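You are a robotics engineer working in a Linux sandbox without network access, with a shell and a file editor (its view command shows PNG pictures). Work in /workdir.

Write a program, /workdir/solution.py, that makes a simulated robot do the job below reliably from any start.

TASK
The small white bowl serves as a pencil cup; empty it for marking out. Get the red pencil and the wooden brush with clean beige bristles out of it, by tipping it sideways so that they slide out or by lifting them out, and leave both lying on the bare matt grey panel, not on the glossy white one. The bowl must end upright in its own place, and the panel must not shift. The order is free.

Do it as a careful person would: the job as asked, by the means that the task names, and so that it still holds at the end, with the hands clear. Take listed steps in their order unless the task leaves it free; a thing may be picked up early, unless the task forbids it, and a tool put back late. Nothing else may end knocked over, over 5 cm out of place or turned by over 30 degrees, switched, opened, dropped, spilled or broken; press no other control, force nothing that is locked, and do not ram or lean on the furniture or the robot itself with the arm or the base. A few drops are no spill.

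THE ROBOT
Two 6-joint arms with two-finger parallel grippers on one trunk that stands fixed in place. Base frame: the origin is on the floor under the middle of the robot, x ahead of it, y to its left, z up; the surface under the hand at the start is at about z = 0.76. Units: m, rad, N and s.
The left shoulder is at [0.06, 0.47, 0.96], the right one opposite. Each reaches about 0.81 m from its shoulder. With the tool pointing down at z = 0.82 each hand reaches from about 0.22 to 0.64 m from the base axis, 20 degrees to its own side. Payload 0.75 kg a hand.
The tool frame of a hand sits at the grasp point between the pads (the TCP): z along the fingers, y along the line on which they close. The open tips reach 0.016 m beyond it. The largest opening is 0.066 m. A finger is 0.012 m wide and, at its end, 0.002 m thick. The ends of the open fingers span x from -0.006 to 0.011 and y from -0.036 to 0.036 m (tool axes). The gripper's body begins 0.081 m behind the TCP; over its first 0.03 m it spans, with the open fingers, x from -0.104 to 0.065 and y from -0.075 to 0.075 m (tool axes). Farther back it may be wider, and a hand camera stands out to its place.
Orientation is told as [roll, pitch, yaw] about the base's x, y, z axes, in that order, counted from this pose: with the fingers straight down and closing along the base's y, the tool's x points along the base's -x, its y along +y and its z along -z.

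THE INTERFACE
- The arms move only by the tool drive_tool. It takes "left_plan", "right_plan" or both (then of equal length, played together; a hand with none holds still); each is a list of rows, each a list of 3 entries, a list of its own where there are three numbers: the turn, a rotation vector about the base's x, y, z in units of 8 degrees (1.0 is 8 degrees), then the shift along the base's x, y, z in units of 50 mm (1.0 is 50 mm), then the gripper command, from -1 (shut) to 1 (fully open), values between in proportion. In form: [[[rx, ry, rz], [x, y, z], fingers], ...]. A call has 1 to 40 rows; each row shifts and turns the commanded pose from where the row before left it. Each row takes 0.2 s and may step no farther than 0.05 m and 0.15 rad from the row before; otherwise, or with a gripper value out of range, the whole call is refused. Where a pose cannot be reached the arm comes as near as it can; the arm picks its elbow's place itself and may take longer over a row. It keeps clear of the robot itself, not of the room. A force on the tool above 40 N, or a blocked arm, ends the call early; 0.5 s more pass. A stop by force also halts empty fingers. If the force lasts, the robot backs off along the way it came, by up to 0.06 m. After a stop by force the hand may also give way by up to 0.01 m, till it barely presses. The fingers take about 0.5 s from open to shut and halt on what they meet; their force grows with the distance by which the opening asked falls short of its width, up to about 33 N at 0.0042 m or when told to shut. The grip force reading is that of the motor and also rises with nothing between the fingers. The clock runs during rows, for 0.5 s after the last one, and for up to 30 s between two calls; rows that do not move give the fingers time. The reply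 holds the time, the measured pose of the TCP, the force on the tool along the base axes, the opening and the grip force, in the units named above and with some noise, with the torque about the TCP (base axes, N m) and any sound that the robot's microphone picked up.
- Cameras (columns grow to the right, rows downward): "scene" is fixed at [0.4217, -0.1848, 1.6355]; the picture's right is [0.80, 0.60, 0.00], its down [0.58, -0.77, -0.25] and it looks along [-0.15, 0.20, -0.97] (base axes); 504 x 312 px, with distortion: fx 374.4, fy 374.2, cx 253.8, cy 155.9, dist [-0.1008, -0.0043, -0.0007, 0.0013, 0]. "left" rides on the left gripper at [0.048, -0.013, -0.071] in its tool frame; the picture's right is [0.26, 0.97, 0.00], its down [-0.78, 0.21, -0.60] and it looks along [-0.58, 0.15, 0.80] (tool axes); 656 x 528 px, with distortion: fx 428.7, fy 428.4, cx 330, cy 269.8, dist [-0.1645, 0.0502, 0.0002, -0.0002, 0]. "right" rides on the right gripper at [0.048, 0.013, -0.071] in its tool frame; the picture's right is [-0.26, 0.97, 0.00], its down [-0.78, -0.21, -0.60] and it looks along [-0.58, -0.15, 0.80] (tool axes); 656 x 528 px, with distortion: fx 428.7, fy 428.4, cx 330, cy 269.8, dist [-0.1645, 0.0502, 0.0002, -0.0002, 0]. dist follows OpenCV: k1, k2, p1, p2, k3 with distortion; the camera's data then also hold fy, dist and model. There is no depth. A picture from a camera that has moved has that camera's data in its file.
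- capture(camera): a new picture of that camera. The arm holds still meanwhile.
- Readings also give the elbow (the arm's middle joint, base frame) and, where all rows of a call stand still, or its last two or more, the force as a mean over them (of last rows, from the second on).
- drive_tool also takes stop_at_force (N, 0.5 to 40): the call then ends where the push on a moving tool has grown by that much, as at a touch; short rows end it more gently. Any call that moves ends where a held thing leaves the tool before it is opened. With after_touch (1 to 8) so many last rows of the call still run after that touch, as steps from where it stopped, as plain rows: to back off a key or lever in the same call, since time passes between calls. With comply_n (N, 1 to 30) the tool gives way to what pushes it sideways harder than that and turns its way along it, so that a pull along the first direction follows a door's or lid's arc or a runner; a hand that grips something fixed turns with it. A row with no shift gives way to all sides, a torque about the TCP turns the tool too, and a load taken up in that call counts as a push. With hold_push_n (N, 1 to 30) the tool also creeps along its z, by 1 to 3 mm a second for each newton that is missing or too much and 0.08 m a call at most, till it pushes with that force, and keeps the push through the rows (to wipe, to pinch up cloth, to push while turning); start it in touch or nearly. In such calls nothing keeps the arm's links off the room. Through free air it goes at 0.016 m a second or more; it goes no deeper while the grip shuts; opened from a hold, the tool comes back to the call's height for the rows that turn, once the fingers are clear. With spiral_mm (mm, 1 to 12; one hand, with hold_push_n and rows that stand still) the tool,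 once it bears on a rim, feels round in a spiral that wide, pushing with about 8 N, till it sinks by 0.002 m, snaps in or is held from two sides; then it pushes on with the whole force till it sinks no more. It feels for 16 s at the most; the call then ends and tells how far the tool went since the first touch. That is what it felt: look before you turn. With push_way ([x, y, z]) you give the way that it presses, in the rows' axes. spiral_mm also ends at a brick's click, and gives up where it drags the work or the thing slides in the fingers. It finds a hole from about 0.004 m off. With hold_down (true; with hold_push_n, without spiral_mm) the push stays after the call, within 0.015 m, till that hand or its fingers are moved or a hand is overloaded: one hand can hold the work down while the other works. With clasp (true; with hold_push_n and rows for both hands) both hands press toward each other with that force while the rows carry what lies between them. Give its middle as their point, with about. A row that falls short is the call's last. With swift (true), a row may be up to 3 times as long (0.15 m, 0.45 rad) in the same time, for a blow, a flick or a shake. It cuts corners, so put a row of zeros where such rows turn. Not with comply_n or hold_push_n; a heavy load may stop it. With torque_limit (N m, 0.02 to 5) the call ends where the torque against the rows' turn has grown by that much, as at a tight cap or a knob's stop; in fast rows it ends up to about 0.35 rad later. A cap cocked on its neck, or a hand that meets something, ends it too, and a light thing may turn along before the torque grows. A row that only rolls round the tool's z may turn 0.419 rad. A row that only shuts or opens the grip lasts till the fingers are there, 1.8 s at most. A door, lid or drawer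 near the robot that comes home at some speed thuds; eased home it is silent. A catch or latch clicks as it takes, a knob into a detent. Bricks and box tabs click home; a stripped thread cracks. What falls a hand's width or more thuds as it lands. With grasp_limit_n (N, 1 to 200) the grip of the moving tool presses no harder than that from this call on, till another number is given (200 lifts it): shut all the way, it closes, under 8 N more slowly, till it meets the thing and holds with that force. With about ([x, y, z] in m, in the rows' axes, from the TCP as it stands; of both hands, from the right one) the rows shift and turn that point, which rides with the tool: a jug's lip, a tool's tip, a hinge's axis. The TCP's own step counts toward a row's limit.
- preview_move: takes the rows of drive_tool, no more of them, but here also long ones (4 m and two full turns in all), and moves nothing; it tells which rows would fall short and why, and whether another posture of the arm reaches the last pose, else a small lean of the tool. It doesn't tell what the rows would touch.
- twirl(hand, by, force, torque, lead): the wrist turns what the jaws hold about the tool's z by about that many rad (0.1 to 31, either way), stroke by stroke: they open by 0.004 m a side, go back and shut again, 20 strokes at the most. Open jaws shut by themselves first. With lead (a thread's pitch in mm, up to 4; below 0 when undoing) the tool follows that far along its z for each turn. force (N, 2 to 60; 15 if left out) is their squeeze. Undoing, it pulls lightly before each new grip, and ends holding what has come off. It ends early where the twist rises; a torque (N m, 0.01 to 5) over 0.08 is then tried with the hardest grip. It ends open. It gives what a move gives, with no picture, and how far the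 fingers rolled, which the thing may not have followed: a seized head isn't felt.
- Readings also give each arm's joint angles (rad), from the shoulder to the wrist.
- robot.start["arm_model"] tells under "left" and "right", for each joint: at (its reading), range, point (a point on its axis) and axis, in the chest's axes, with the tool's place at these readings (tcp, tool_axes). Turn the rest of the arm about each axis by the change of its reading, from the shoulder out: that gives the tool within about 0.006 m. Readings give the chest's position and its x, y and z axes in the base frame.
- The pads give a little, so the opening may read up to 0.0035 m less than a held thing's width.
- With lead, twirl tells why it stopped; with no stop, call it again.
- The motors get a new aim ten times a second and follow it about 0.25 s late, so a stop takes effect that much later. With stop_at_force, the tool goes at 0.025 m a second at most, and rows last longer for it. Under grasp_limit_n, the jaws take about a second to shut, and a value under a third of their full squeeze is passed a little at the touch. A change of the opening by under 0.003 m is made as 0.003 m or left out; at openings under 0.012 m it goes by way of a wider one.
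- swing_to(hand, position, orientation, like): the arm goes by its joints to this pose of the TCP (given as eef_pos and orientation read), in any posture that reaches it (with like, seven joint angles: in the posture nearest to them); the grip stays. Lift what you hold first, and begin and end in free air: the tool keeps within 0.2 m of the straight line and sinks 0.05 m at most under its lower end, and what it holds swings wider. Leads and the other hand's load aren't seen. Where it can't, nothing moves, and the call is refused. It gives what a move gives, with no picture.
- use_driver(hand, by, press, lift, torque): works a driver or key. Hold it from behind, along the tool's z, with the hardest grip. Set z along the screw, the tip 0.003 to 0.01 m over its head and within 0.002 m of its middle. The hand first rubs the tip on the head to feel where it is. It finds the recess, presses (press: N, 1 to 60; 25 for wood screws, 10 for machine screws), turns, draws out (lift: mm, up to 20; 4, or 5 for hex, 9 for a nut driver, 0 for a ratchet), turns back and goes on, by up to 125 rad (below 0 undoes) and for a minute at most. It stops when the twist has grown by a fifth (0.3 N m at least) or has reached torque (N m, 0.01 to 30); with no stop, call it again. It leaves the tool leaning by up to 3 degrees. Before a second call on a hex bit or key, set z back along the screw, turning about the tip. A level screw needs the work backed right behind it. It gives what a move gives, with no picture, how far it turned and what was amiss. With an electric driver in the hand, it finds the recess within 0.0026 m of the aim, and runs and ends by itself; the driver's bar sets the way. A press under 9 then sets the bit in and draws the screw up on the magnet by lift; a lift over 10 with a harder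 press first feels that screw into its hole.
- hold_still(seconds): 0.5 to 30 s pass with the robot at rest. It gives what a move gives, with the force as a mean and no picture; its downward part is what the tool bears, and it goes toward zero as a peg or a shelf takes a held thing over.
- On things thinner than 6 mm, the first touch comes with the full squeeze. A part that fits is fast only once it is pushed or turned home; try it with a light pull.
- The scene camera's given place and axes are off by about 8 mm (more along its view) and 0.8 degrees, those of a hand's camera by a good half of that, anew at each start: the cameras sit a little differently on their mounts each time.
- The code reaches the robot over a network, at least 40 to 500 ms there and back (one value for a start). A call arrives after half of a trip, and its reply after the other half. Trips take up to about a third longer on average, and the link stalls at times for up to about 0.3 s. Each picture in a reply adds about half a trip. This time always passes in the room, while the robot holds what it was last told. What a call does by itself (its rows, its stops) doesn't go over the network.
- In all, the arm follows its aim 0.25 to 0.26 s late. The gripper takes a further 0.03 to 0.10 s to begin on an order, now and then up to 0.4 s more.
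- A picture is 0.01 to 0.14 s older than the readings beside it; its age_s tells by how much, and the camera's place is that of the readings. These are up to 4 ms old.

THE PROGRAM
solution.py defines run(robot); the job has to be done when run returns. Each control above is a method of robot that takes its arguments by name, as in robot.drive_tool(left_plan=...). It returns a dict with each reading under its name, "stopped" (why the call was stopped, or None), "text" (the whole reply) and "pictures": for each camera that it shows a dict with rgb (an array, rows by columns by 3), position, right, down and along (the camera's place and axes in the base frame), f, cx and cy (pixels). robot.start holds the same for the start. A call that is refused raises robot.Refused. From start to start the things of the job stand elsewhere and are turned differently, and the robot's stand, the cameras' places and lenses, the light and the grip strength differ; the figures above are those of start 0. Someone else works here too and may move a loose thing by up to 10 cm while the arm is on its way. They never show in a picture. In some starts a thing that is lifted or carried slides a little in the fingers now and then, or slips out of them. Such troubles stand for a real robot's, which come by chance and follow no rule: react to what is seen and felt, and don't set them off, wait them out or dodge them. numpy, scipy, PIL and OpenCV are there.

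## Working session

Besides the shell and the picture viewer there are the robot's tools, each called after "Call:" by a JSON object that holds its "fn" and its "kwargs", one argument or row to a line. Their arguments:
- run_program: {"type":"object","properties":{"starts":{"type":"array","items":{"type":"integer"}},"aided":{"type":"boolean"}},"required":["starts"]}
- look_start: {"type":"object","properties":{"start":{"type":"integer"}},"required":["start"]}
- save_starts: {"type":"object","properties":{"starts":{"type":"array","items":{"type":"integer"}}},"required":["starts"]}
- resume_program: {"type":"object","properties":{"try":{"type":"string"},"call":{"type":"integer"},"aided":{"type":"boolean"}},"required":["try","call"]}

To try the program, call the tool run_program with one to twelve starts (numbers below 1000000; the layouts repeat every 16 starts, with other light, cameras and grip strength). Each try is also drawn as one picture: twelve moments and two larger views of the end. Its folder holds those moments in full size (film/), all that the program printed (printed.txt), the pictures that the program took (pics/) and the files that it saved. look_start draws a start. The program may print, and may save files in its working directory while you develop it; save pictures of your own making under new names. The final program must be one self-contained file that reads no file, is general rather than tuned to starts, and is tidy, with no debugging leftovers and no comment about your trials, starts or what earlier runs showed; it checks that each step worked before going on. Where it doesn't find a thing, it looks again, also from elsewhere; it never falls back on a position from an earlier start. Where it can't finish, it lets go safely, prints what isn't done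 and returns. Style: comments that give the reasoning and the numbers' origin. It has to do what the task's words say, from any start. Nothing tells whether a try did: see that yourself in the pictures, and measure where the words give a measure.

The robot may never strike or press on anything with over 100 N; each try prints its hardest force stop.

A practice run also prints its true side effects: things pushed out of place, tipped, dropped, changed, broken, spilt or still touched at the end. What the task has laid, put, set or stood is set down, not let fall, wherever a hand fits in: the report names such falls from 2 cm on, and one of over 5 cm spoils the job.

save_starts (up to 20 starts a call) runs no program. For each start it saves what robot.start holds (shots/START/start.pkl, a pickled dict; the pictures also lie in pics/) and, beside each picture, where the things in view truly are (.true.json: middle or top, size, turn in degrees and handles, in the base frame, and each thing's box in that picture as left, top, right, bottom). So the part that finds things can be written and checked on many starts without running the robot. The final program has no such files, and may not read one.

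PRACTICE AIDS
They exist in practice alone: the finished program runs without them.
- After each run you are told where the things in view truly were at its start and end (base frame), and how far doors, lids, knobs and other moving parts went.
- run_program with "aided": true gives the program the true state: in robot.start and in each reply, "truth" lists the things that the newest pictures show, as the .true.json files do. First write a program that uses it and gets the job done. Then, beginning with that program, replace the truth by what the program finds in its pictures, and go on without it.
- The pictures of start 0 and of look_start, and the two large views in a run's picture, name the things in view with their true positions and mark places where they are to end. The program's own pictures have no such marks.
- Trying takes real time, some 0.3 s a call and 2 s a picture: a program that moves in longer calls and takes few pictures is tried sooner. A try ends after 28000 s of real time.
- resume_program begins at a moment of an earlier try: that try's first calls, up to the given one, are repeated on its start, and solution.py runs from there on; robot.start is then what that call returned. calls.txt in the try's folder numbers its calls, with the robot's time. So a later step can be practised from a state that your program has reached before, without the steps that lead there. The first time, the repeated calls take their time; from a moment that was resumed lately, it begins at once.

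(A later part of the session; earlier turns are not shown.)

```bash
cd /workdir && sed -n 880,1285p solution.py
```

```text
        room = clearance(hold, *hold.pose(stick.middle, stick.axis), bench, wedging=True)
        if room > 0 and gap > -0.005:
            yield float(cost + 2.0 * ramp(room, 0.005, 0.0) + 5.0 * ramp(gap, 0.011, -0.005) + 4.0 * covered), hold


def panel_spots(kind, bench, arm):
    """Places (middles, axes, costs) where the stick lies wholly on the panel and there is room for
    both. A slant of some 25 degrees leaves the most margin, as they are nearly as long as the panel."""
    panel = bench.panel
    across, along, slant, way = np.array(list(product(
        np.arange(-0.048, 0.049, 0.004), (-0.008, 0.0, 0.008), np.radians(np.arange(-40, 41, 5)), (0, np.pi)))).T
    middles = panel.world(np.c_[across, along]) + UP * kind.thickness / 2
    yaws = panel.yaw + np.pi / 2 + slant + way
    axes = heading(yaws, 0 * yaws).T
    lines = middles[:, None] + axes[:, None] * (np.linspace(-0.5, 0.5, 9) * kind.length)[:, None]
    margin = panel.margin(lines).min(axis=1) - 0.004  # less the half width of its ends
    others = bench.others(kind)
    gaps, costs = [stick_distance(lines, other).min(axis=1) - kind.width(0.08) / 2 for other in others], 0.0
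    if not any(lies_on(other, panel) for other in others):
        # The other one is still to come, and can take the mirrored place; 0.014 is the two half widths.
        gaps.append(2 * np.abs(np.cross(middles - panel.middle, axes)[:, 2]) - 0.014)
        # The first takes the far side if it can, which leaves the easier side to the second.
        costs = 0.8 * ((middles - panel.middle) @ (arm.shoulder - panel.middle) > 0)
    gap = np.min(gaps, axis=0)
    costs = costs + 2.0 * ramp(margin, 0.012, 0.0) + 1.5 * ramp(gap, 0.030, 0.012)
    usable = (margin > 0.001) & (gap > 0.014)
    return middles[usable], axes[usable], costs[usable]


def mat_spots(kind, bench, taker):
    """Places on the bare mat, well away from all that the survey showed, from which the taking
    arm can pick the stick up again."""
    picture, points = bench.picture, grid(TABLE_Z)
    mat = (picture.greyness() < 0.5) & (np.maximum(picture.warm, picture.yellow) < 0.2) & (picture.light > -0.65)
    bare = ndimage.binary_closing(picture.sample(mat, points, 0.0) > 0.5, iterations=2)
    bare &= bench.panel.margin(points) < 0
    bare &= np.linalg.norm((points - bench.bowl)[..., :2], axis=-1) > BOWL_RADIUS
    free = ndimage.distance_transform_edt(bare) * CELL
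    x, y, yaws = np.array(list(product(
        np.arange(0.24, 0.62, 0.015), np.arange(-0.30, 0.31, 0.015), np.radians(np.arange(0, 360, 15))))).T
    middles, axes = np.c_[x, y, 0 * x + TABLE_Z + kind.thickness / 2], heading(yaws, 0 * yaws).T
    lines = middles[:, None] + axes[:, None] * (np.linspace(-0.5, 0.5, 7) * kind.length)[:, None]
    cells = np.moveaxis((lines - points[0, 0])[..., :2] / CELL, -1, 0)
    room = ndimage.map_coordinates(free, cells, order=0).min(axis=1)
    # The survey may be off by 25 mm against the hand.
    usable = room > 0.032
    middles, axes, costs = middles[usable], axes[usable], 2.0 * ramp(room[usable], 0.06, 0.03)
    tcps = middles + 0.015 * unit(middles - taker.shoulder)  # with some reach to spare
    takes = [strain(taker, tcps, axes_along(way * axes) @ turn([0, lean, 0])) + (lean / 0.2) ** 2
             for way, lean in product((-1, 1), (-0.25, -0.12, 0.0))]
    costs = costs + np.min(takes, axis=0)
    best = np.argsort(costs)[:min(1500, np.isfinite(costs).sum())]
    return middles[best], axes[best], costs[best]


def best_spot(hold, spots, bench):
    """The cost of the best of the spots for a stick held this way, and the stick as it would lie."""
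    middles, axes, costs = spots
    if len(costs):
        tcps, turns = hold.pose(middles, axes)
        costs = costs + strain(hold.arm, tcps, turns)
        for i in np.argsort(costs)[:25]:
            if np.isfinite(costs[i]) and clearance(hold, tcps[i], turns[i], bench) > 0:
                return costs[i], Stick(hold.stick.kind, middles[i], axes[i])
    return np.inf, None


@dataclass(frozen=True)
class Plan:
    cost: float
    hold: Hold
    spot: Stick
    final: bool  # on the panel, rather than on the mat for the other hand


def repeats(hold, failed):
    """A cost for a hold that is like those that have failed, so that the next try goes another way."""
    alike = [other.stick for other in failed if other.arm is hold.arm and other.stick.kind is hold.stick.kind]
    return sum(0.6 + 0.9 * (np.linalg.norm(other.line(2) - hold.stick.line(2)) < 0.025) for other in alike)


def plan_move(stick, bench, arm, arms, failed):
    """The best way to bring a stick to the panel with this arm, or None. Neither arm reaches both the
    bowl and the panel everywhere; then one lays it on the mat, and the other, if nearer, goes on."""
    options = [(cost + repeats(hold, failed), hold) for cost, hold in grasps(arm, stick, bench)]
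    options.sort(key=lambda option: option[0])
    taker = next(other for other in arms if other is not arm)
    mine, theirs = (np.linalg.norm(bench.panel.middle - each.shoulder) for each in (arm, taker))
    best = Plan(np.inf, None, None, False)
    for final, extra in ((True, 0.0), (False, 2.5)):
        if not options or options[0][0] + extra >= best.cost or (not final and mine < theirs):
            break
        spots = panel_spots(stick.kind, bench, arm) if final else mat_spots(stick.kind, bench, taker)
        for cost, hold in options:
            if cost + extra >= best.cost:
                break
            spot_cost, spot = best_spot(hold, spots, bench)
            if cost + extra + spot_cost < best.cost:
                best = Plan(cost + extra + spot_cost, hold, spot, final)
    return best if best.hold else None


# ---------------------------------------------------------------------------- the job

ROUNDS = 20  # two moves do the job; the rest are for hand-overs, slips and things that were moved


def viewpoint(arm, target, yaw, distance, aside=0.0):
    """A pose, as upright and as near this yaw as the arm allows, from which its camera sees the
    target midway between the fingertips, or that far aside."""
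    sight = unit(TIP_REACH * UP - arm.mount)
    outward = unit((target - arm.shoulder) * [1, 1, 0])
    options = product(np.radians(np.arange(-180, 180, 15)), np.radians(np.arange(-20, 41, 5)))
    for swing, lean in sorted(options, key=lambda option: abs(option[0]) + 2 * abs(option[1])):
        axes = turn(lean * np.cross(outward, UP)) @ turn((yaw + swing) * UP) @ FINGERS_DOWN
        tcp = target - axes @ (arm.mount + distance * sight + [0.0, aside, 0.0])
        back = -axes @ sight
        tcp = tcp + back * max(CLEAR_Z + 0.015 - tcp[2], 0.0) / back[2]  # the tips stay over all things
        if arm.reaches(tcp, axes, spare=0.005):
            return tcp, axes
    raise Setback(f"the {arm.side} hand cannot look at {np.round(target, 2)}")


def yaw_of(hold, stick):
    """The hand's yaw when it holds the stick at this place."""
    axes = hold.pose(stick.middle, stick.axis)[1]
    return np.arctan2(-axes[0, 1], axes[1, 1])


def inspect_panel(arm, bench, yaw):
    """Measures the panel with this hand, which also tells how the hand truly stands."""
    panel = bench.panel
    for _ in range(1 if arm.levelled else 2):
        arm.move(viewpoint(arm, panel.middle, yaw, 0.29))
        panel = measure_panel(arm, arm.look(), panel)
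        if panel is None:
            raise Setback("the hand does not see the panel where it was")
        arm.levelled = True
    return bench.aligned(panel)


def inspect_sticks(arm, bench, kind, yaw):
    """Measures the stick and what is near it. The first picture centres it between the fingers;
    two more, 6 cm apart, give its height. Returns the bench and each stick's sightings."""
    sticks, bowls = dict(bench.sticks), []
    seen = {each: [] for each, stick in sticks.items() if stick_distance(stick.line(), sticks[kind]).min() < 0.06}
    for distance, aside in ((0.24, 0.0), (0.20, -0.03), (0.20, 0.03)):
        arm.move(viewpoint(arm, sticks[kind].middle, yaw, distance, aside))
        picture = arm.look()
        for each in seen:
            sighting = sight_stick(picture, sticks[each])
            if sighting:
                seen[each].append(sighting)
                sticks[each], _ = measure_stick(seen[each], bench.sticks[each])
            elif each is kind:
                raise Setback(f"the hand does not see the {kind.name} where it was")
        bowls.append(find_bowl(picture, bench.bowl))
    bowls = [bowl for bowl in bowls if bowl is not None]
    return replace(bench, sticks=sticks, bowl=np.mean(bowls, axis=0) if bowls else bench.bowl), seen


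def close_in(hold, bench, seen):
    """Measures the stick twice more with the hand turned as it will grip, since the hand's error
    changes by up to a centimetre with its posture. Ends straight before the grasp."""
    arm, stick = hold.arm, bench.sticks[hold.stick.kind]
    tcp, axes = hold.pose(stick.middle, stick.axis)
    offsets = np.array([[0.0, 0.025 * np.sign(arm.mount[1]), -0.075], [0.0, 0.0, -0.035]])
    # The fingers stay wide open for these looks, so beside the bowl they are taken from farther back.
    while min(clearance(hold, tcp + axes @ offset, axes, bench, FULL_OPENING) for offset in offsets) < 0.002:
        offsets[:, 2] -= 0.01
    for offset in offsets:
        tcp, axes = hold.pose(stick.middle, stick.axis)
        arm.move((arm.within_reach(tcp + axes @ offset, axes), axes), pace=0.015)
        sighting = sight_stick(arm.look(), stick)
        if sighting is None:
            raise Setback(f"the {stick.kind.name} is no longer under the hand")
        seen = seen + [sighting]
        stick, misfit = measure_stick(seen, bench.sticks[stick.kind])
        if misfit > 10:  # it counts in standard errors, and is about 3 for a stick at rest
            raise Setback(f"the {stick.kind.name} has moved")
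    return stick


def ease_off(arm, aim):
    """A hand that has stopped short of its aim bears on the panel, and its fingers would drag that along
    as they open or shut. The least step upward that the shoulder follows takes the load off."""
    if arm.tcp[2] > aim[2] + 0.0008:
        arm.move((arm.tcp + 0.0025 * UP, arm.axes), fine=True)


def take(hold, stick, panel):
    """Grips the stick, and returns the hold as it turned out."""
    arm = hold.arm
    tcp, axes = hold.pose(stick.middle, stick.axis)
    arm.grip(hold.opening)
    arm.approach(tcp, axes, axes[:, 2], (0.02, 0.006, 0.0))
    if lies_flat(stick) and panel.margin(tcp) > -hold.opening / 2:
        ease_off(arm, tcp)
    arm.grip(0.0)
    if not arm.holding:
        raise Setback(f"the fingers missed the {stick.kind.name}")
    if arm.grip_width > stick.kind.gripped + 0.003:
        arm.grip(arm.grip_width + PLAY)
        raise Setback(f"the fingers caught more than the {stick.kind.name}")
    middle = (stick.middle - arm.tcp) @ arm.axes * [1, 0, 1]  # the fingers have centred it
    return replace(hold, stick=Stick(stick.kind, middle, unit(stick.axis @ arm.axes * [1, 0, 1])))


def carry(hold, spot):
    """Up till the stick is out of the bowl, then level and over to above the spot. It goes so high that the
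    stick clears the rim by a centimetre even if it swings in the fingers and sinks by as much again.
    An end that hung into the bowl would drag that along unfelt."""
    arm = hold.arm
    stick = hold.placed(arm.tcp, arm.axes)
    lift = UP * max(RIM_Z + 0.015 - stick.line(2)[:, 2].min(), 0.0)
    lift += 0.025 * stick.axis[2] * stick.axis  # its lower end draws back from the bowl's wall
    arm.move((arm.within_reach(arm.tcp + lift, arm.axes), arm.axes), pace=0.012, fine=True)
    length, angle = hold.swing
    height = RIM_Z + 0.02 + length * np.sin(angle)
    poses = [hold.pose(np.r_[place.middle[:2], height], unit(place.axis * [1, 1, 0])) for place in (stick, spot)]
    arm.move(*[(arm.within_reach(tcp, axes), axes) for tcp, axes in poses], pace=0.018)
    if not arm.holding:
        raise Setback(f"the {stick.kind.name} has slipped out")


def lay(hold, spot, floor):
    """Sets the stick down. The fingertips stay 4 mm over the floor, or they might drag the panel."""
    arm = hold.arm
    tcp, axes = hold.pose(spot.middle, spot.axis)
    tips = tcp + gripper_points(0.01)[0] @ axes.T
    tcp = tcp + UP * max(floor + 0.004 - tips[:, 2].min(), 0.0)
    # The hand comes down on an arc about the longer end's place. If the stick has swung, that end
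    # lands first and stays put while the stick turns level, so it does not shove the panel.
    (length, angle), toward = hold.swing, -np.sign(hold.place) * spot.axis
    arc = [tcp + length * (np.sin(a) * UP + (1 - np.cos(a)) * toward) for a in np.arange(0.3, angle + 0.15, 0.3)]
    arm.move(*[(arm.within_reach(point, axes), axes) for point in arc[::-1]], pace=0.015)
    arm.approach(tcp, axes, -UP, (0.015, 0.005, 0.0))
    if not arm.holding:
        raise Setback(f"the {spot.kind.name} has slipped out")
    ease_off(arm, tcp)
    arm.grip(hold.opening)
    arm.move((arm.within_reach(arm.tcp - 0.03 * axes[:, 2], axes), axes), pace=0.01, fine=True)


class Job:
    """Surveys the bench and moves one stick at a time, till both are seen lying on the panel."""

    def __init__(self, robot):
        self.robot = robot
        self.troubles = (Setback, robot.Refused, ValueError)  # the last is a fit that breaks down
        self.arms = [Arm(robot, side) for side in ("left", "right")]
        self.pending = list(KINDS)
        self.scene_shift = np.zeros(3)
        self.laid = {}     # what a hand has set down on the panel, and where; not what fell there
        self.taken = None  # the last hold, and the place that its stick came from
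        self.failed = []   # the planned holds that came to nothing
        self.places = []   # of the bowl and the panel, at each survey

    def park(self):
        for arm in self.arms:
            arm.rise(CLEAR_Z + 0.04)
        for arm in self.arms:
            arm.park()

    def overviews(self, likely):
        """The scene camera's picture and then, for as long as more are wanted, the hands' from above:
        first of the likely places, which the caller fills in as it finds them, then of the whole bench."""
        self.park()
        picture = Picture(self.robot.capture(camera="scene")["pictures"]["scene"])
        picture.place += self.scene_shift
        yield picture
        for arm in self.arms:
            side = np.sign(arm.shoulder[1])
            for x, y in [place[:2] for place in likely] + [(0.50, 0.20 * side), (0.32, 0.22 * side), (0.32, 0.0)]:
                with suppress(Setback):
                    arm.move(viewpoint(arm, np.array([x, y, TABLE_Z]), 0.0, 0.36))
                    yield arm.look()
            arm.park()

    def survey(self):
        """Finds the bowl, the panel and the sticks, as far as any camera shows them."""
        first, bowl, panel, sticks, likely = None, None, None, {}, []
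        for picture in self.overviews(likely):
            first, seen = first or picture, find_panel(picture)
            panel = panel or seen
            if seen and np.linalg.norm(panel.middle - seen.middle) < 0.06:
                picture.place += panel.middle - seen.middle  # brings the cameras to agree
            bowl = find_bowl(picture) if bowl is None else bowl
            if bowl is not None and panel:
                likely[:] = bowl, panel.middle
                sticks = {kind: stick for kind in KINDS
                          if (stick := sticks.get(kind) or find_stick(picture, kind, bowl, panel))}
            if len(sticks) == len(KINDS):
                break
        self.park()
        if not likely:
            raise Setback("the bowl or the grey panel is not in sight")
        self.places.append(np.array([bowl, panel.middle]) - self.scene_shift)
        return Bench(first, panel, bowl, sticks)

    def second_look(self, bench, kind):
        """The bench with a stick on the panel measured from close by, if the nearer hand can do that."""
        arm = min(self.arms, key=lambda arm: np.linalg.norm(bench.panel.middle - arm.shoulder))
        yaw = wrap(np.arctan2(*bench.sticks[kind].axis[1::-1]), np.pi)
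        with suppress(Setback):
            bench, _ = inspect_sticks(arm, inspect_panel(arm, bench, yaw), kind, yaw)
        self.park()
        return bench

    def take_stock(self):
        """Surveys the bench. A stick is done if it was set down by hand and is now seen
        on the panel, and not across the other."""
        bench = self.survey()
        for kind, stick in bench.sticks.items():
            # Glare can hide half of the paint from afar, and then a stick only seems to jut over the edge.
            if kind in self.laid and bench.panel.margin(stick.middle) > 0 and not lies_on(stick, bench.panel):
                bench = self.second_look(bench, kind)
        done = [kind for kind, stick in bench.sticks.items()
                if kind in self.laid and lies_on(stick, bench.panel)
                and all(stick_distance(stick.line(50), other).min() > 0 for other in bench.others(kind))]
        self.pending = [kind for kind in KINDS if kind not in done]
        return bench

    def choose(self, bench, kinds, arms):
        """The best next move of one of these kinds with one of these arms."""
        plans = [plan_move(bench.sticks[kind], bench, arm, self.arms, self.failed)
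                 for kind, arm in product(kinds, arms)]
        if not any(plans):
            raise Setback("what is left is out of sight, out of reach or has no room for the fingers")
        return min(filter(None, plans), key=lambda plan: plan.cost)

    def move_one(self, survey, kinds):
        """Plans a move from the survey, plans it anew from the hand's own measurements, and makes it."""
        plan = self.choose(survey, kinds, self.arms)
        kind, arm = plan.hold.stick.kind, plan.hold.arm
        try:
            bench = inspect_panel(arm, survey, yaw_of(plan.hold, plan.spot))
            # Later plans profit from what the hand tells of the scene camera's error, which is under 4 cm.
            self.scene_shift = np.clip(self.scene_shift + bench.panel.middle - survey.panel.middle, -0.04, 0.04)
            bench, seen = inspect_sticks(arm, bench, kind, yaw_of(plan.hold, bench.sticks[kind]))
            measured = [each for each in kinds if len(seen.get(each, ())) == len(seen[kind])]
            plan = self.choose(bench, measured, [arm])
            self.follow(plan, bench, seen[plan.hold.stick.kind])
        except self.troubles:
            self.failed.append(plan.hold)
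            raise

    def follow(self, plan, bench, seen):
        """Takes the stick, carries it and sets it down; each step raises a Setback if it fails."""
        stick = close_in(plan.hold, bench, seen)
        self.laid.pop(stick.kind, None)
        hold = take(plan.hold, stick, bench.panel)
        self.taken = hold, stick
        carry(hold, plan.spot)
        lay(hold, plan.spot, bench.floor(plan.spot.middle))
        if plan.final:
            self.laid[stick.kind] = plan.spot

    def let_go(self):
        """Puts back what a hand still holds after a setback, or failing that lowers it where it is."""
        for arm in self.arms:
            if arm.holding and self.taken:
                hold, origin = self.taken
                with suppress(*self.troubles):
                    carry(hold, origin)
                    lay(hold, origin.shifted(0.004 * UP), TABLE_Z)
            if arm.holding:
                arm.sink_and_open()
        self.taken = None

    def round(self):
        """Surveys the bench, and moves one stick if any is left."""
        survey = self.take_stock()
        # One that was laid and is now covered cannot be taken, but it is still in the way.
        bench = replace(survey, sticks={**self.laid, **survey.sticks})
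        # One that is done is moved again only if it leaves no room for the other.
        crowded = any(not len(panel_spots(kind, bench, self.arms[0])[0]) for kind in self.pending)
        if self.pending:
            self.move_one(bench, [kind for kind in survey.sticks if kind in self.pending or crowded])

    def run(self):
        for _ in range(ROUNDS):
            try:
                self.let_go()
                self.round()
            except self.troubles as trouble:
                print("Setback:", trouble)
            if not self.pending:
                break
        else:
            with suppress(*self.troubles):
                self.let_go()
                self.take_stock()
        self.report()

    def report(self):
        for kind in KINDS:
            print(f"The {kind.name} {'is NOT seen lying' if kind in self.pending else 'lies'} on the grey panel.")
        if self.places:
            for name, shift in zip(("bowl", "panel"), np.linalg.norm(self.places[-1] - self.places[0], axis=1)):
                if shift > 0.012:  # six cells of the survey's maps, well beyond their noise
                    print(f"The {name} is NOT in its place, but {shift:.2f} m from it.")


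def run(robot):
    Job(robot).run()
```

View /workdir/view/s80.png

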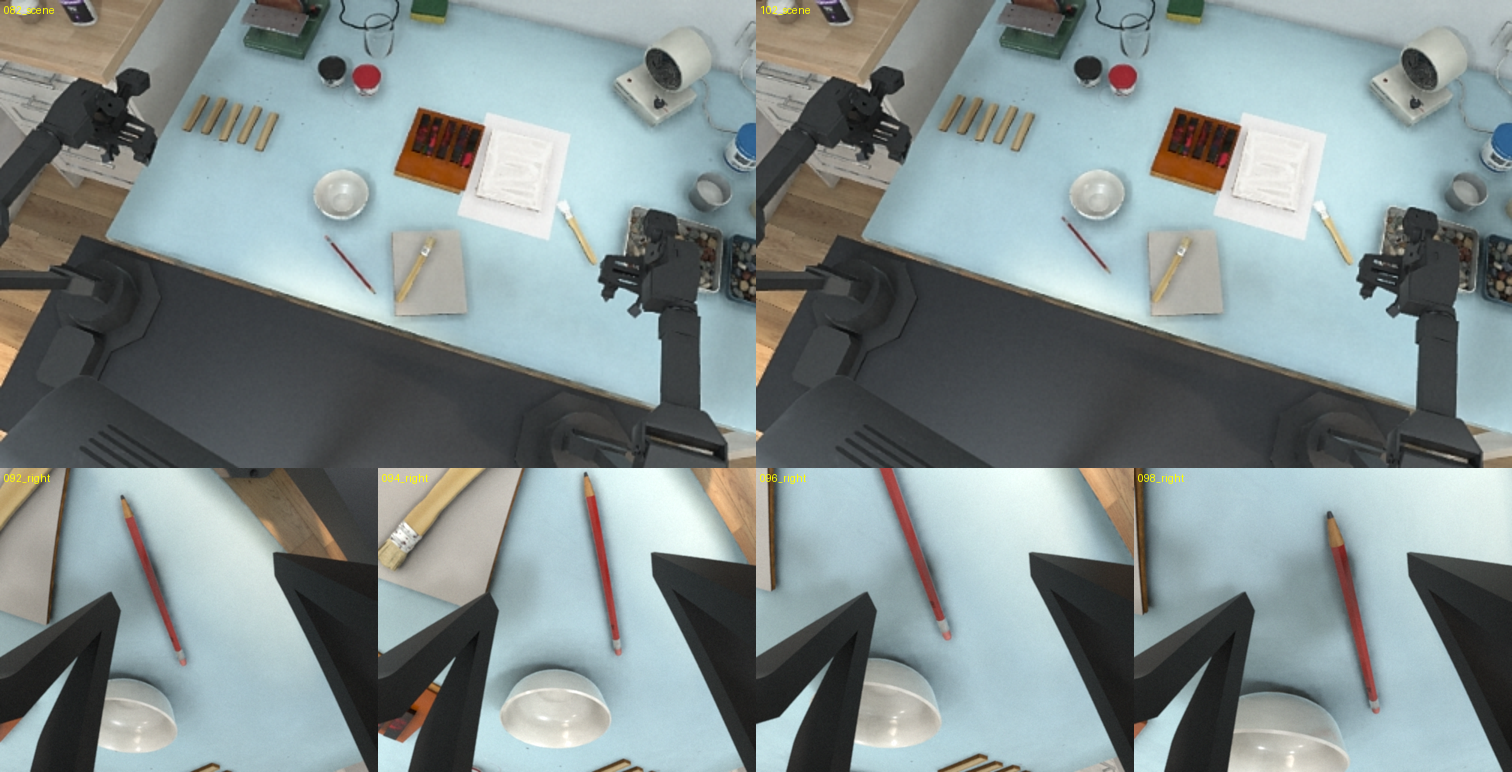

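Call:
{"fn": "run_program", "kwargs": {
  "starts": [84,85,86,87,100,101,102,103,90,95,96,109]
}}

```text
start 84: the program ran to its end; ended at 251 s after 161 calls; force stops 0; side effects: none; picture: runs/031_start84/film.png
truly, at the start (base frame, m): pencil middle [0.485, 0.199, 0.81], turned -90.0 degrees; bare panel top [0.437, -0.152, 0.768], turned -147.0 degrees; paint brush middle [0.51, 0.199, 0.809], turned -93.0 degrees; small bowl middle [0.5, 0.16, 0.786], turned -90.0 degrees; bare panel middle [0.437, -0.152, 0.764], turned -145.0 degrees; unpainted slat middle [0.63, 0.4, 0.764], turned -89.0 degrees; unpainted slat middle [0.636, 0.448, 0.764], turned -90.0 degrees; unpainted slat middle [0.63, 0.496, 0.764], turned -87.0 degrees; unpainted slat middle [0.636, 0.544, 0.764], turned -90.0 degrees; glue brush middle [0.59, -0.363, 0.764], turned 38.0 degrees; unpainted slat middle [0.63, 0.592, 0.764], turned -91.0 degrees
truly, at the end (base frame, m): pencil middle [0.413, -0.171, 0.772], turned -75.0 degrees; bare panel top [0.438, -0.151, 0.768], turned -147.0 degrees; paint brush middle [0.454, -0.135, 0.772], turned -75.0 degrees; veined round pebble middle [0.541, -0.49, 0.767], turned 66.0 degrees; round pebble middle [0.55, -0.506, 0.769], turned -29.0 degrees; small long pebble middle [0.55, -0.478, 0.766], turned -166.0 degrees; speckled round pebble middle [0.549, -0.523, 0.767], turned -142.0 degrees; chipped pebble middle [0.556, -0.49, 0.768], turned 111.0 degrees; small veined round pebble middle [0.549, -0.537, 0.767], turned -80.0 degrees; speckled round pebble middle [0.55, -0.555, 0.767], turned 147.0 degrees; round pebble middle [0.545, -0.574, 0.77], turned 125.0 degrees; small veined angular pebble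 middle [0.565, -0.48, 0.767], turned 22.0 degrees; speckled long pebble middle [0.562, -0.53, 0.766], turned 34.0 degrees; veined angular pebble middle [0.568, -0.514, 0.767], turned 40.0 degrees; speckled round pebble middle [0.565, -0.544, 0.77], turned -163.0 degrees; speckled round pebble middle [0.547, -0.596, 0.768], turned -159.0 degrees
The pencil lies on the grey panel.
The brush lies on the grey panel.

start 85: the program ran to its end; ended at 165 s after 96 calls; force stops 0; side effects: none; picture: runs/031_start85/film.png
truly, at the start (base frame, m): pencil middle [0.485, 0.199, 0.81], turned -90.0 degrees; bare panel top [0.419, -0.128, 0.768], turned -111.0 degrees; paint brush middle [0.51, 0.199, 0.809], turned -93.0 degrees; small bowl middle [0.5, 0.16, 0.786], turned -90.0 degrees; bare panel middle [0.419, -0.128, 0.764], turned -109.0 degrees; unpainted slat middle [0.63, 0.4, 0.764], turned -89.0 degrees; unpainted slat middle [0.636, 0.448, 0.764], turned -90.0 degrees; red-blotched slat middle [0.732, 0.041, 0.772], turned -88.0 degrees; unpainted slat middle [0.63, 0.496, 0.764], turned -87.0 degrees
truly, at the end (base frame, m): pencil middle [0.414, -0.152, 0.772], turned -46.0 degrees; bare panel top [0.419, -0.128, 0.768], turned -112.0 degrees; paint brush middle [0.434, -0.106, 0.772], turned -43.0 degrees; veined round pebble middle [0.541, -0.49, 0.767], turned 66.0 degrees; round pebble middle [0.55, -0.506, 0.769], turned -29.0 degrees; small long pebble middle [0.55, -0.478, 0.766], turned -166.0 degrees; speckled round pebble middle [0.55, -0.523, 0.767], turned -142.0 degrees; chipped pebble middle [0.556, -0.49, 0.768], turned 111.0 degrees; small veined round pebble middle [0.549, -0.537, 0.767], turned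 -80.0 degrees; speckled round pebble middle [0.55, -0.555, 0.767], turned 147.0 degrees; small veined angular pebble middle [0.565, -0.48, 0.767], turned 22.0 degrees; round pebble middle [0.545, -0.574, 0.77], turned 125.0 degrees; speckled long pebble middle [0.562, -0.529, 0.766], turned 34.0 degrees; veined angular pebble middle [0.569, -0.514, 0.767], turned 40.0 degrees; speckled round pebble middle [0.565, -0.544, 0.77], turned -163.0 degrees; large angular pebble middle [0.579, -0.491, 0.771], turned -136.0 degrees
The pencil lies on the grey panel.
The brush lies on the grey panel.

start 86: the program ran to its end; ended at 160 s after 103 calls; force stops 0; side effects: none; picture: runs/031_start86/film.png
truly, at the start (base frame, m): pencil middle [0.435, 0.099, 0.81], turned -90.0 degrees; bare panel top [0.362, -0.15, 0.768], turned -98.0 degrees; paint brush middle [0.46, 0.099, 0.809], turned -93.0 degrees; bare panel middle [0.362, -0.15, 0.764], turned -96.0 degrees; small bowl middle [0.45, 0.06, 0.786], turned -90.0 degrees; unpainted slat middle [0.58, 0.3, 0.764], turned -89.0 degrees; painted board middle [0.655, -0.114, 0.764], turned -91.0 degrees; red-streaked slat middle [0.682, -0.122, 0.772], turned -92.0 degrees; pink-and-green slat middle [0.682, -0.088, 0.772], turned -90.0 degrees; blue-dabbed slat middle [0.681, -0.155, 0.772], turned -91.0 degrees; red-tipped slat middle [0.677, -0.182, 0.772], turned -92.0 degrees; red-blotched slat middle [0.682, -0.059, 0.772], turned -88.0 degrees; unpainted slat middle [0.586, 0.348, 0.764], turned -90.0 degrees; paper sheet middle [0.65, -0.3, 0.76], its own corners [[0.502, -0.195, 0.76], [0.502, -0.405, 0.761], [0.798, -0.405, 0.761], [0.799, -0.195, 0.76]], 100% lying open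; glued panel middle [0.657, -0.293, 0.764], turned -88.0 degrees; unpainted slat middle [0.58, 0.396, 0.764], turned -87.0 degrees
truly, at the end (base frame, m): pencil middle [0.35, -0.17, 0.772], turned -164.0 degrees; bare panel top [0.362, -0.15, 0.768], turned -98.0 degrees; paint brush middle [0.362, -0.124, 0.772], turned -165.0 degrees; veined round pebble middle [0.491, -0.59, 0.767], turned 66.0 degrees; chipped pebble middle [0.506, -0.59, 0.768], turned 111.0 degrees; round pebble middle [0.5, -0.606, 0.769], turned -29.0 degrees; small veined angular pebble middle [0.515, -0.58, 0.767], turned 22.0 degrees; speckled round pebble middle [0.5, -0.623, 0.767], turned -142.0 degrees; glue brush middle [0.54, -0.463, 0.764], turned 38.0 degrees; large angular pebble middle [0.529, -0.591, 0.771], turned -136.0 degrees; small veined round pebble middle [0.499, -0.637, 0.767], turned -80.0 degrees; veined angular pebble middle [0.519, -0.614, 0.767], turned 40.0 degrees; speckled long pebble middle [0.512, -0.629, 0.766], turned 34.0 degrees; speckled round pebble middle [0.5, -0.655, 0.767], turned 147.0 degrees; speckled round pebble middle [0.515, -0.644, 0.77], turned -163.0 degrees; long pebble middle [0.552, -0.58, 0.767], turned 14.0 degrees
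The pencil lies on the grey panel.
The brush lies on the grey panel.

start 87: the program ran to its end; ended at 119 s after 65 calls; force stops 0; side effects: none; picture: runs/031_start87/film.png
truly, at the start (base frame, m): pencil middle [0.435, 0.099, 0.81], turned -90.0 degrees; bare panel top [0.321, -0.14, 0.768], turned 166.0 degrees; paint brush middle [0.46, 0.099, 0.809], turned -93.0 degrees; bare panel middle [0.321, -0.14, 0.764], turned 168.0 degrees; small bowl middle [0.45, 0.06, 0.786], turned -90.0 degrees; unpainted slat middle [0.58, 0.3, 0.764], turned -89.0 degrees; unpainted slat middle [0.586, 0.348, 0.764], turned -90.0 degrees; unpainted slat middle [0.58, 0.396, 0.764], turned -87.0 degrees; unpainted slat middle [0.586, 0.444, 0.764], turned -90.0 degrees; painted board middle [0.655, -0.114, 0.764], turned -91.0 degrees; red-tipped slat middle [0.677, -0.182, 0.772], turned -92.0 degrees; blue-dabbed slat middle [0.681, -0.155, 0.772], turned -91.0 degrees; red-streaked slat middle [0.682, -0.122, 0.772], turned -92.0 degrees; pink-and-green slat middle [0.682, -0.089, 0.772], turned -90.0 degrees; unpainted slat middle [0.58, 0.492, 0.764], turned -91.0 degrees; red-blotched slat middle [0.682, -0.059, 0.772], turned -88.0 degrees
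truly, at the end (base frame, m): pencil middle [0.342, -0.146, 0.772], turned -78.0 degrees; bare panel top [0.321, -0.14, 0.768], turned 166.0 degrees; paint brush middle [0.291, -0.134, 0.772], turned -82.0 degrees; veined round pebble middle [0.491, -0.59, 0.767], turned 66.0 degrees; chipped pebble middle [0.506, -0.59, 0.768], turned 111.0 degrees; round pebble middle [0.5, -0.606, 0.769], turned -29.0 degrees; small veined angular pebble middle [0.515, -0.58, 0.767], turned 22.0 degrees; glue brush middle [0.54, -0.463, 0.764], turned 38.0 degrees; speckled round pebble middle [0.499, -0.623, 0.767], turned -142.0 degrees; large angular pebble middle [0.529, -0.591, 0.771], turned -136.0 degrees; veined angular pebble middle [0.518, -0.614, 0.767], turned 40.0 degrees; small veined round pebble middle [0.499, -0.637, 0.767], turned -80.0 degrees; speckled long pebble middle [0.512, -0.629, 0.766], turned 34.0 degrees; speckled round pebble middle [0.5, -0.655, 0.767], turned 147.0 degrees; long pebble middle [0.552, -0.58, 0.767], turned 14.0 degrees; speckled round pebble middle [0.515, -0.644, 0.77], turned -163.0 degrees
The pencil lies on the grey panel.
The brush lies on the grey panel.

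start 100: the program ran to its end; ended at 195 s after 122 calls; force stops 0; side effects: none; picture: runs/031_start100/film.png
truly, at the start (base frame, m): pencil middle [0.485, 0.199, 0.81], turned -90.0 degrees; bare panel top [0.437, -0.152, 0.768], turned -147.0 degrees; paint brush middle [0.51, 0.199, 0.809], turned -93.0 degrees; bare panel middle [0.437, -0.152, 0.764], turned -145.0 degrees; glue brush middle [0.59, -0.363, 0.764], turned 38.0 degrees; small bowl middle [0.5, 0.16, 0.786], turned -90.0 degrees; paper sheet middle [0.7, -0.2, 0.76], its own corners [[0.552, -0.095, 0.76], [0.552, -0.305, 0.761], [0.849, -0.305, 0.761], [0.849, -0.095, 0.76]], 100% lying open; glued panel middle [0.707, -0.193, 0.764], turned -88.0 degrees; red-tipped slat middle [0.727, -0.082, 0.772], turned -92.0 degrees; painted board middle [0.705, -0.014, 0.764], turned -91.0 degrees; blue-dabbed slat middle [0.731, -0.055, 0.772], turned -91.0 degrees; red-streaked slat middle [0.732, -0.022, 0.772], turned -92.0 degrees; pink-and-green slat middle [0.732, 0.012, 0.772], turned -90.0 degrees; unpainted slat middle [0.63, 0.592, 0.764], turned -91.0 degrees; red-blotched slat middle [0.732, 0.041, 0.772], turned -88.0 degrees; large angular pebble middle [0.579, -0.491, 0.771], turned -136.0 degrees
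truly, at the end (base frame, m): pencil middle [0.409, -0.166, 0.772], turned -74.0 degrees; bare panel top [0.437, -0.152, 0.768], turned -147.0 degrees; paint brush middle [0.453, -0.136, 0.772], turned -74.0 degrees; round pebble middle [0.55, -0.506, 0.769], turned -29.0 degrees; small long pebble middle [0.55, -0.478, 0.766], turned -166.0 degrees; speckled round pebble middle [0.55, -0.523, 0.767], turned -142.0 degrees; chipped pebble middle [0.556, -0.49, 0.768], turned 111.0 degrees; small veined round pebble middle [0.549, -0.537, 0.767], turned -80.0 degrees; speckled round pebble middle [0.55, -0.555, 0.767], turned 147.0 degrees; round pebble middle [0.545, -0.574, 0.77], turned 125.0 degrees; small veined angular pebble middle [0.565, -0.48, 0.767], turned 22.0 degrees; speckled long pebble middle [0.562, -0.529, 0.766], turned 34.0 degrees; veined angular pebble middle [0.569, -0.514, 0.767], turned 40.0 degrees; speckled round pebble middle [0.565, -0.544, 0.77], turned -163.0 degrees; speckled round pebble middle [0.547, -0.596, 0.768], turned -159.0 degrees; large angular pebble middle [0.579, -0.491, 0.771], turned -136.0 degrees
The pencil lies on the grey panel.
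The brush lies on the grey panel.

start 101: the program ran to its end; ended at 160 s after 94 calls; force stops 0; side effects: none; picture: runs/031_start101/film.png
truly, at the start (base frame, m): pencil middle [0.485, 0.199, 0.81], turned -90.0 degrees; bare panel top [0.419, -0.128, 0.768], turned -112.0 degrees; paint brush middle [0.51, 0.199, 0.809], turned -93.0 degrees; bare panel middle [0.419, -0.128, 0.764], turned -110.0 degrees; small bowl middle [0.5, 0.16, 0.786], turned -90.0 degrees; unpainted slat middle [0.63, 0.4, 0.764], turned -89.0 degrees; unpainted slat middle [0.636, 0.448, 0.764], turned -90.0 degrees
truly, at the end (base frame, m): pencil middle [0.41, -0.154, 0.772], turned 139.0 degrees; bare panel top [0.419, -0.128, 0.768], turned -112.0 degrees; paint brush middle [0.43, -0.103, 0.772], turned -41.0 degrees; round pebble middle [0.55, -0.506, 0.769], turned -29.0 degrees; small long pebble middle [0.55, -0.478, 0.766], turned -166.0 degrees; speckled round pebble middle [0.549, -0.523, 0.767], turned -142.0 degrees; chipped pebble middle [0.556, -0.49, 0.768], turned 111.0 degrees; small veined round pebble middle [0.549, -0.537, 0.767], turned -80.0 degrees; speckled round pebble middle [0.55, -0.555, 0.767], turned 147.0 degrees; small veined angular pebble middle [0.565, -0.48, 0.767], turned 22.0 degrees; round pebble middle [0.545, -0.574, 0.77], turned 125.0 degrees; speckled long pebble middle [0.562, -0.53, 0.766], turned 34.0 degrees; veined angular pebble middle [0.568, -0.514, 0.767], turned 40.0 degrees; speckled round pebble middle [0.565, -0.544, 0.77], turned -163.0 degrees; large angular pebble middle [0.579, -0.491, 0.771], turned -136.0 degrees; speckled round pebble middle [0.547, -0.596, 0.768], turned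 -159.0 degrees
The pencil lies on the grey panel.
The brush lies on the grey panel.

start 102: the program ran to its end; ended at 102 s after 63 calls; force stops 0; side effects: none; picture: runs/031_start102/film.png
truly, at the start (base frame, m): pencil middle [0.435, 0.099, 0.81], turned -90.0 degrees; bare panel top [0.362, -0.15, 0.768], turned -98.0 degrees; paint brush middle [0.46, 0.099, 0.809], turned -93.0 degrees; bare panel middle [0.362, -0.15, 0.764], turned -96.0 degrees; small bowl middle [0.45, 0.06, 0.786], turned -90.0 degrees; painted board middle [0.655, -0.114, 0.764], turned -91.0 degrees; unpainted slat middle [0.58, 0.3, 0.764], turned -89.0 degrees; red-tipped slat middle [0.677, -0.182, 0.772], turned -92.0 degrees; blue-dabbed slat middle [0.681, -0.155, 0.772], turned -91.0 degrees; red-streaked slat middle [0.682, -0.122, 0.772], turned -92.0 degrees; pink-and-green slat middle [0.682, -0.088, 0.772], turned -90.0 degrees; red-blotched slat middle [0.682, -0.059, 0.772], turned -88.0 degrees; unpainted slat middle [0.586, 0.348, 0.764], turned -90.0 degrees; paper sheet middle [0.65, -0.3, 0.76], its own corners [[0.502, -0.195, 0.76], [0.502, -0.405, 0.761], [0.798, -0.405, 0.761], [0.799, -0.195, 0.76]], 100% lying open; glued panel middle [0.657, -0.293, 0.764], turned -88.0 degrees
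truly, at the end (base frame, m): pencil middle [0.355, -0.12, 0.772], turned -164.0 degrees; bare panel top [0.362, -0.15, 0.768], turned -98.0 degrees; paint brush middle [0.355, -0.161, 0.772], turned -162.0 degrees; veined round pebble middle [0.491, -0.59, 0.767], turned 66.0 degrees; chipped pebble middle [0.506, -0.59, 0.768], turned 111.0 degrees; round pebble middle [0.5, -0.606, 0.769], turned -29.0 degrees; small veined angular pebble middle [0.515, -0.58, 0.767], turned 22.0 degrees; speckled round pebble middle [0.5, -0.623, 0.767], turned -142.0 degrees; glue brush middle [0.54, -0.463, 0.764], turned 38.0 degrees; large angular pebble middle [0.529, -0.591, 0.771], turned -136.0 degrees; small veined round pebble middle [0.499, -0.637, 0.767], turned -80.0 degrees; veined angular pebble middle [0.519, -0.614, 0.767], turned 40.0 degrees; speckled long pebble middle [0.512, -0.629, 0.766], turned 34.0 degrees; speckled round pebble middle [0.5, -0.655, 0.767], turned 147.0 degrees; speckled round pebble middle [0.515, -0.644, 0.77], turned -163.0 degrees; long pebble middle [0.552, -0.58, 0.767], turned 14.0 degrees
The pencil lies on the grey panel.
The brush lies on the grey panel.

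start 103: the program ran to its end; ended at 101 s after 65 calls; force stops 0; side effects: none; picture: runs/031_start103/film.png
truly, at the start (base frame, m): pencil middle [0.435, 0.099, 0.81], turned -90.0 degrees; bare panel top [0.321, -0.14, 0.768], turned 166.0 degrees; paint brush middle [0.46, 0.099, 0.809], turned -93.0 degrees; small bowl middle [0.45, 0.06, 0.786], turned -90.0 degrees; unpainted slat middle [0.58, 0.3, 0.764], turned -89.0 degrees; unpainted slat middle [0.586, 0.348, 0.764], turned -90.0 degrees; bare panel middle [0.321, -0.14, 0.764], turned 168.0 degrees; unpainted slat middle [0.58, 0.396, 0.764], turned -87.0 degrees; unpainted slat middle [0.586, 0.444, 0.764], turned -90.0 degrees; unpainted slat middle [0.58, 0.492, 0.764], turned -91.0 degrees; lid middle [0.78, 0.2, 0.806], turned -90.0 degrees; black paint pot middle [0.78, 0.2, 0.784], turned -90.0 degrees; lid middle [0.78, 0.11, 0.806], turned -90.0 degrees; red paint pot middle [0.78, 0.11, 0.784], turned -90.0 degrees; red-blotched slat middle [0.682, -0.059, 0.772], turned -88.0 degrees; painted board middle [0.655, -0.114, 0.764], turned -91.0 degrees
truly, at the end (base frame, m): pencil middle [0.29, -0.133, 0.772], turned -81.0 degrees; bare panel top [0.321, -0.14, 0.768], turned 166.0 degrees; paint brush middle [0.339, -0.15, 0.772], turned -82.0 degrees; veined round pebble middle [0.491, -0.59, 0.767], turned 66.0 degrees; chipped pebble middle [0.506, -0.59, 0.768], turned 111.0 degrees; round pebble middle [0.5, -0.606, 0.769], turned -29.0 degrees; small veined angular pebble middle [0.515, -0.58, 0.767], turned 22.0 degrees; speckled round pebble middle [0.5, -0.623, 0.767], turned -142.0 degrees; glue brush middle [0.54, -0.463, 0.764], turned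 38.0 degrees; large angular pebble middle [0.529, -0.591, 0.771], turned -136.0 degrees; veined angular pebble middle [0.519, -0.614, 0.767], turned 40.0 degrees; small veined round pebble middle [0.499, -0.637, 0.767], turned -80.0 degrees; speckled long pebble middle [0.512, -0.629, 0.766], turned 34.0 degrees; speckled round pebble middle [0.5, -0.655, 0.767], turned 147.0 degrees; speckled round pebble middle [0.515, -0.644, 0.77], turned -163.0 degrees; long pebble middle [0.552, -0.58, 0.767], turned 14.0 degrees
The pencil lies on the grey panel.
The brush lies on the grey panel.

start 90: the program ran to its end; ended at 107 s after 63 calls; force stops 0; side effects: none; picture: runs/031_start90/film.png
truly, at the start (base frame, m): pencil middle [0.435, 0.099, 0.81], turned -90.0 degrees; bare panel top [0.429, -0.172, 0.768], turned -158.0 degrees; paint brush middle [0.46, 0.099, 0.809], turned -93.0 degrees; bare panel middle [0.429, -0.172, 0.764], turned -156.0 degrees; small bowl middle [0.45, 0.06, 0.786], turned -90.0 degrees; unpainted slat middle [0.58, 0.3, 0.764], turned -89.0 degrees; painted board middle [0.655, -0.114, 0.764], turned -91.0 degrees; unpainted slat middle [0.586, 0.348, 0.764], turned -90.0 degrees; red-tipped slat middle [0.677, -0.182, 0.772], turned -92.0 degrees; blue-dabbed slat middle [0.681, -0.155, 0.772], turned -91.0 degrees; red-streaked slat middle [0.682, -0.122, 0.772], turned -92.0 degrees; pink-and-green slat middle [0.682, -0.088, 0.772], turned -90.0 degrees; red-blotched slat middle [0.682, -0.059, 0.772], turned -88.0 degrees; unpainted slat middle [0.58, 0.396, 0.764], turned -87.0 degrees; paper sheet middle [0.65, -0.3, 0.76], its own corners [[0.502, -0.195, 0.76], [0.502, -0.405, 0.761],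 [0.798, -0.405, 0.761], [0.798, -0.195, 0.76]], 100% lying open; glued panel middle [0.657, -0.293, 0.764], turned -88.0 degrees
truly, at the end (base frame, m): pencil middle [0.455, -0.168, 0.772], turned -87.0 degrees; bare panel top [0.429, -0.172, 0.768], turned -158.0 degrees; paint brush middle [0.406, -0.186, 0.772], turned -74.0 degrees; veined round pebble middle [0.491, -0.59, 0.767], turned 66.0 degrees; chipped pebble middle [0.506, -0.59, 0.768], turned 111.0 degrees; round pebble middle [0.5, -0.606, 0.769], turned -29.0 degrees; small veined angular pebble middle [0.515, -0.58, 0.767], turned 22.0 degrees; glue brush middle [0.54, -0.463, 0.764], turned 38.0 degrees; speckled round pebble middle [0.5, -0.623, 0.767], turned -142.0 degrees; large angular pebble middle [0.529, -0.591, 0.771], turned -136.0 degrees; veined angular pebble middle [0.519, -0.614, 0.767], turned 40.0 degrees; small veined round pebble middle [0.499, -0.637, 0.767], turned -80.0 degrees; speckled long pebble middle [0.512, -0.629, 0.766], turned 34.0 degrees; speckled round pebble middle [0.5, -0.655, 0.767], turned 147.0 degrees; long pebble middle [0.552, -0.58, 0.767], turned 14.0 degrees; unpainted slat middle [0.58, 0.492, 0.764], turned -91.0 degrees
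The pencil lies on the grey panel.
The brush lies on the grey panel.

start 95: the program ran to its end; ended at 194 s after 121 calls; force stops 0; side effects: none; picture: runs/031_start95/film.png
truly, at the start (base frame, m): pencil middle [0.435, 0.149, 0.81], turned -90.0 degrees; bare panel top [0.415, -0.138, 0.768], turned 33.0 degrees; paint brush middle [0.46, 0.149, 0.809], turned -93.0 degrees; bare panel middle [0.415, -0.138, 0.764], turned 35.0 degrees; small bowl middle [0.45, 0.11, 0.786], turned -90.0 degrees; unpainted slat middle [0.58, 0.35, 0.764], turned -89.0 degrees; unpainted slat middle [0.586, 0.398, 0.764], turned -90.0 degrees; unpainted slat middle [0.58, 0.446, 0.764], turned -87.0 degrees; unpainted slat middle [0.586, 0.494, 0.764], turned -90.0 degrees; unpainted slat middle [0.58, 0.542, 0.764], turned -91.0 degrees; painted board middle [0.655, -0.064, 0.764], turned -91.0 degrees; red-tipped slat middle [0.677, -0.132, 0.772], turned -92.0 degrees; blue-dabbed slat middle [0.681, -0.105, 0.772], turned -91.0 degrees; red-streaked slat middle [0.682, -0.072, 0.772], turned -92.0 degrees; lid middle [0.78, 0.25, 0.806], turned -90.0 degrees; paper sheet middle [0.65, -0.25, 0.76], its own corners [[0.502, -0.145, 0.76], [0.502, -0.355, 0.761], [0.798, -0.355, 0.761], [0.798, -0.145, 0.76]], 100% lying open
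truly, at the end (base frame, m): pencil middle [0.391, -0.161, 0.772], turned -76.0 degrees; bare panel top [0.415, -0.138, 0.768], turned 33.0 degrees; paint brush middle [0.435, -0.126, 0.772], turned -77.0 degrees; veined round pebble middle [0.491, -0.54, 0.767], turned 66.0 degrees; small long pebble middle [0.5, -0.528, 0.766], turned -166.0 degrees; round pebble middle [0.5, -0.556, 0.769], turned -29.0 degrees; chipped pebble middle [0.506, -0.54, 0.768], turned 111.0 degrees; small veined angular pebble middle [0.515, -0.53, 0.767], turned 22.0 degrees; speckled round pebble middle [0.5, -0.573, 0.767], turned -142.0 degrees; small veined round pebble middle [0.499, -0.587, 0.767], turned -80.0 degrees; large angular pebble middle [0.529, -0.541, 0.771], turned -136.0 degrees; veined angular pebble middle [0.519, -0.564, 0.767], turned 40.0 degrees; speckled long pebble middle [0.512, -0.579, 0.766], turned 34.0 degrees; speckled round pebble middle [0.5, -0.605, 0.767], turned 147.0 degrees; speckled round pebble middle [0.515, -0.594, 0.77], turned -163.0 degrees; round pebble middle [0.495, -0.624, 0.77], turned 125.0 degrees
The pencil lies on the grey panel.
The brush lies on the grey panel.

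start 96: the program ran to its end; ended at 236 s after 132 calls; force stops 0; side effects: none; picture: runs/031_start96/film.png
truly, at the start (base frame, m): pencil middle [0.435, 0.149, 0.81], turned -90.0 degrees; bare panel top [0.348, -0.121, 0.768], turned -72.0 degrees; paint brush middle [0.46, 0.149, 0.809], turned -93.0 degrees; bare panel middle [0.348, -0.121, 0.764], turned -70.0 degrees; small bowl middle [0.45, 0.11, 0.786], turned -90.0 degrees; unpainted slat middle [0.58, 0.35, 0.764], turned -89.0 degrees; unpainted slat middle [0.586, 0.398, 0.764], turned -90.0 degrees; unpainted slat middle [0.58, 0.446, 0.764], turned -87.0 degrees; unpainted slat middle [0.586, 0.494, 0.764], turned -90.0 degrees; unpainted slat middle [0.58, 0.542, 0.764], turned -91.0 degrees; lid middle [0.78, 0.25, 0.806], turned -90.0 degrees; black paint pot middle [0.78, 0.25, 0.784], turned -90.0 degrees; lid middle [0.78, 0.16, 0.806], turned -90.0 degrees; red paint pot middle [0.78, 0.16, 0.784], turned -90.0 degrees; red-blotched slat middle [0.682, -0.009, 0.772], turned -88.0 degrees
truly, at the end (base frame, m): pencil middle [0.352, -0.142, 0.772], turned -135.0 degrees; bare panel top [0.348, -0.121, 0.768], turned -72.0 degrees; paint brush middle [0.341, -0.096, 0.772], turned -135.0 degrees; veined round pebble middle [0.491, -0.54, 0.767], turned 66.0 degrees; small long pebble middle [0.5, -0.528, 0.766], turned -166.0 degrees; round pebble middle [0.5, -0.556, 0.769], turned -29.0 degrees; chipped pebble middle [0.506, -0.54, 0.768], turned 111.0 degrees; small veined angular pebble middle [0.515, -0.53, 0.767], turned 22.0 degrees; speckled round pebble middle [0.5, -0.573, 0.767], turned -142.0 degrees; small veined round pebble middle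 [0.499, -0.587, 0.767], turned -80.0 degrees; large angular pebble middle [0.529, -0.541, 0.771], turned -136.0 degrees; veined angular pebble middle [0.519, -0.564, 0.767], turned 40.0 degrees; speckled long pebble middle [0.512, -0.579, 0.766], turned 34.0 degrees; speckled round pebble middle [0.5, -0.605, 0.767], turned 147.0 degrees; speckled round pebble middle [0.515, -0.594, 0.77], turned -163.0 degrees; round pebble middle [0.495, -0.624, 0.77], turned 125.0 degrees
Setback: the left arm stopped: stopped in row 1 (left hand): the held thing left the tool; the commanded pose is now the measured one
Setback: the pencil is no longer under the hand
The pencil lies on the grey panel.
The brush lies on the grey panel.

start 109: the program ran to its end; ended at 104 s after 63 calls; force stops 0; side effects: none; picture: runs/031_start109/film.png
truly, at the start (base frame, m): pencil middle [0.435, 0.049, 0.81], turned -90.0 degrees; bare panel top [0.393, -0.167, 0.768], turned 72.0 degrees; paint brush middle [0.46, 0.049, 0.809], turned -93.0 degrees; bare panel middle [0.393, -0.167, 0.764], turned 74.0 degrees; small bowl middle [0.45, 0.01, 0.786], turned -90.0 degrees; unpainted slat middle [0.58, 0.25, 0.764], turned -89.0 degrees; painted board middle [0.655, -0.164, 0.764], turned -91.0 degrees; red-tipped slat middle [0.677, -0.232, 0.772], turned -92.0 degrees; blue-dabbed slat middle [0.681, -0.205, 0.772], turned -91.0 degrees; red-streaked slat middle [0.682, -0.172, 0.772], turned -92.0 degrees; pink-and-green slat middle [0.682, -0.138, 0.772], turned -90.0 degrees; red-blotched slat middle [0.682, -0.109, 0.772], turned -88.0 degrees; unpainted slat middle [0.586, 0.298, 0.764], turned -90.0 degrees; paper sheet middle [0.65, -0.35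, 0.76], its own corners [[0.502, -0.245, 0.76], [0.502, -0.455, 0.761], [0.798, -0.455, 0.761], [0.799, -0.245, 0.76]], 100% lying open; glued panel middle [0.657, -0.343, 0.764], turned -88.0 degrees; unpainted slat middle [0.58, 0.346, 0.764], turned -87.0 degrees
truly, at the end (base frame, m): pencil middle [0.389, -0.192, 0.772], turned -174.0 degrees; bare panel top [0.393, -0.167, 0.768], turned 72.0 degrees; paint brush middle [0.405, -0.142, 0.772], turned -174.0 degrees; glue brush middle [0.54, -0.513, 0.764], turned 38.0 degrees; veined round pebble middle [0.491, -0.64, 0.767], turned 66.0 degrees; chipped pebble middle [0.506, -0.64, 0.768], turned 111.0 degrees; small veined angular pebble middle [0.515, -0.63, 0.767], turned 22.0 degrees; round pebble middle [0.5, -0.656, 0.769], turned -29.0 degrees; unpainted slat middle [0.58, 0.442, 0.764], turned -91.0 degrees; large angular pebble middle [0.529, -0.641, 0.771], turned -136.0 degrees; unpainted slat middle [0.586, 0.394, 0.764], turned -90.0 degrees; veined angular pebble middle [0.519, -0.664, 0.767], turned 40.0 degrees; unpainted slat middle [0.58, 0.346, 0.764], turned -87.0 degrees; long pebble middle [0.552, -0.63, 0.767], turned 14.0 degrees; angular pebble middle [0.537, -0.665, 0.769], turned -60.0 degrees; angular pebble middle [0.547, -0.65, 0.768], turned 112.0 degrees
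The pencil lies on the grey panel.
The brush lies on the grey panel.
```

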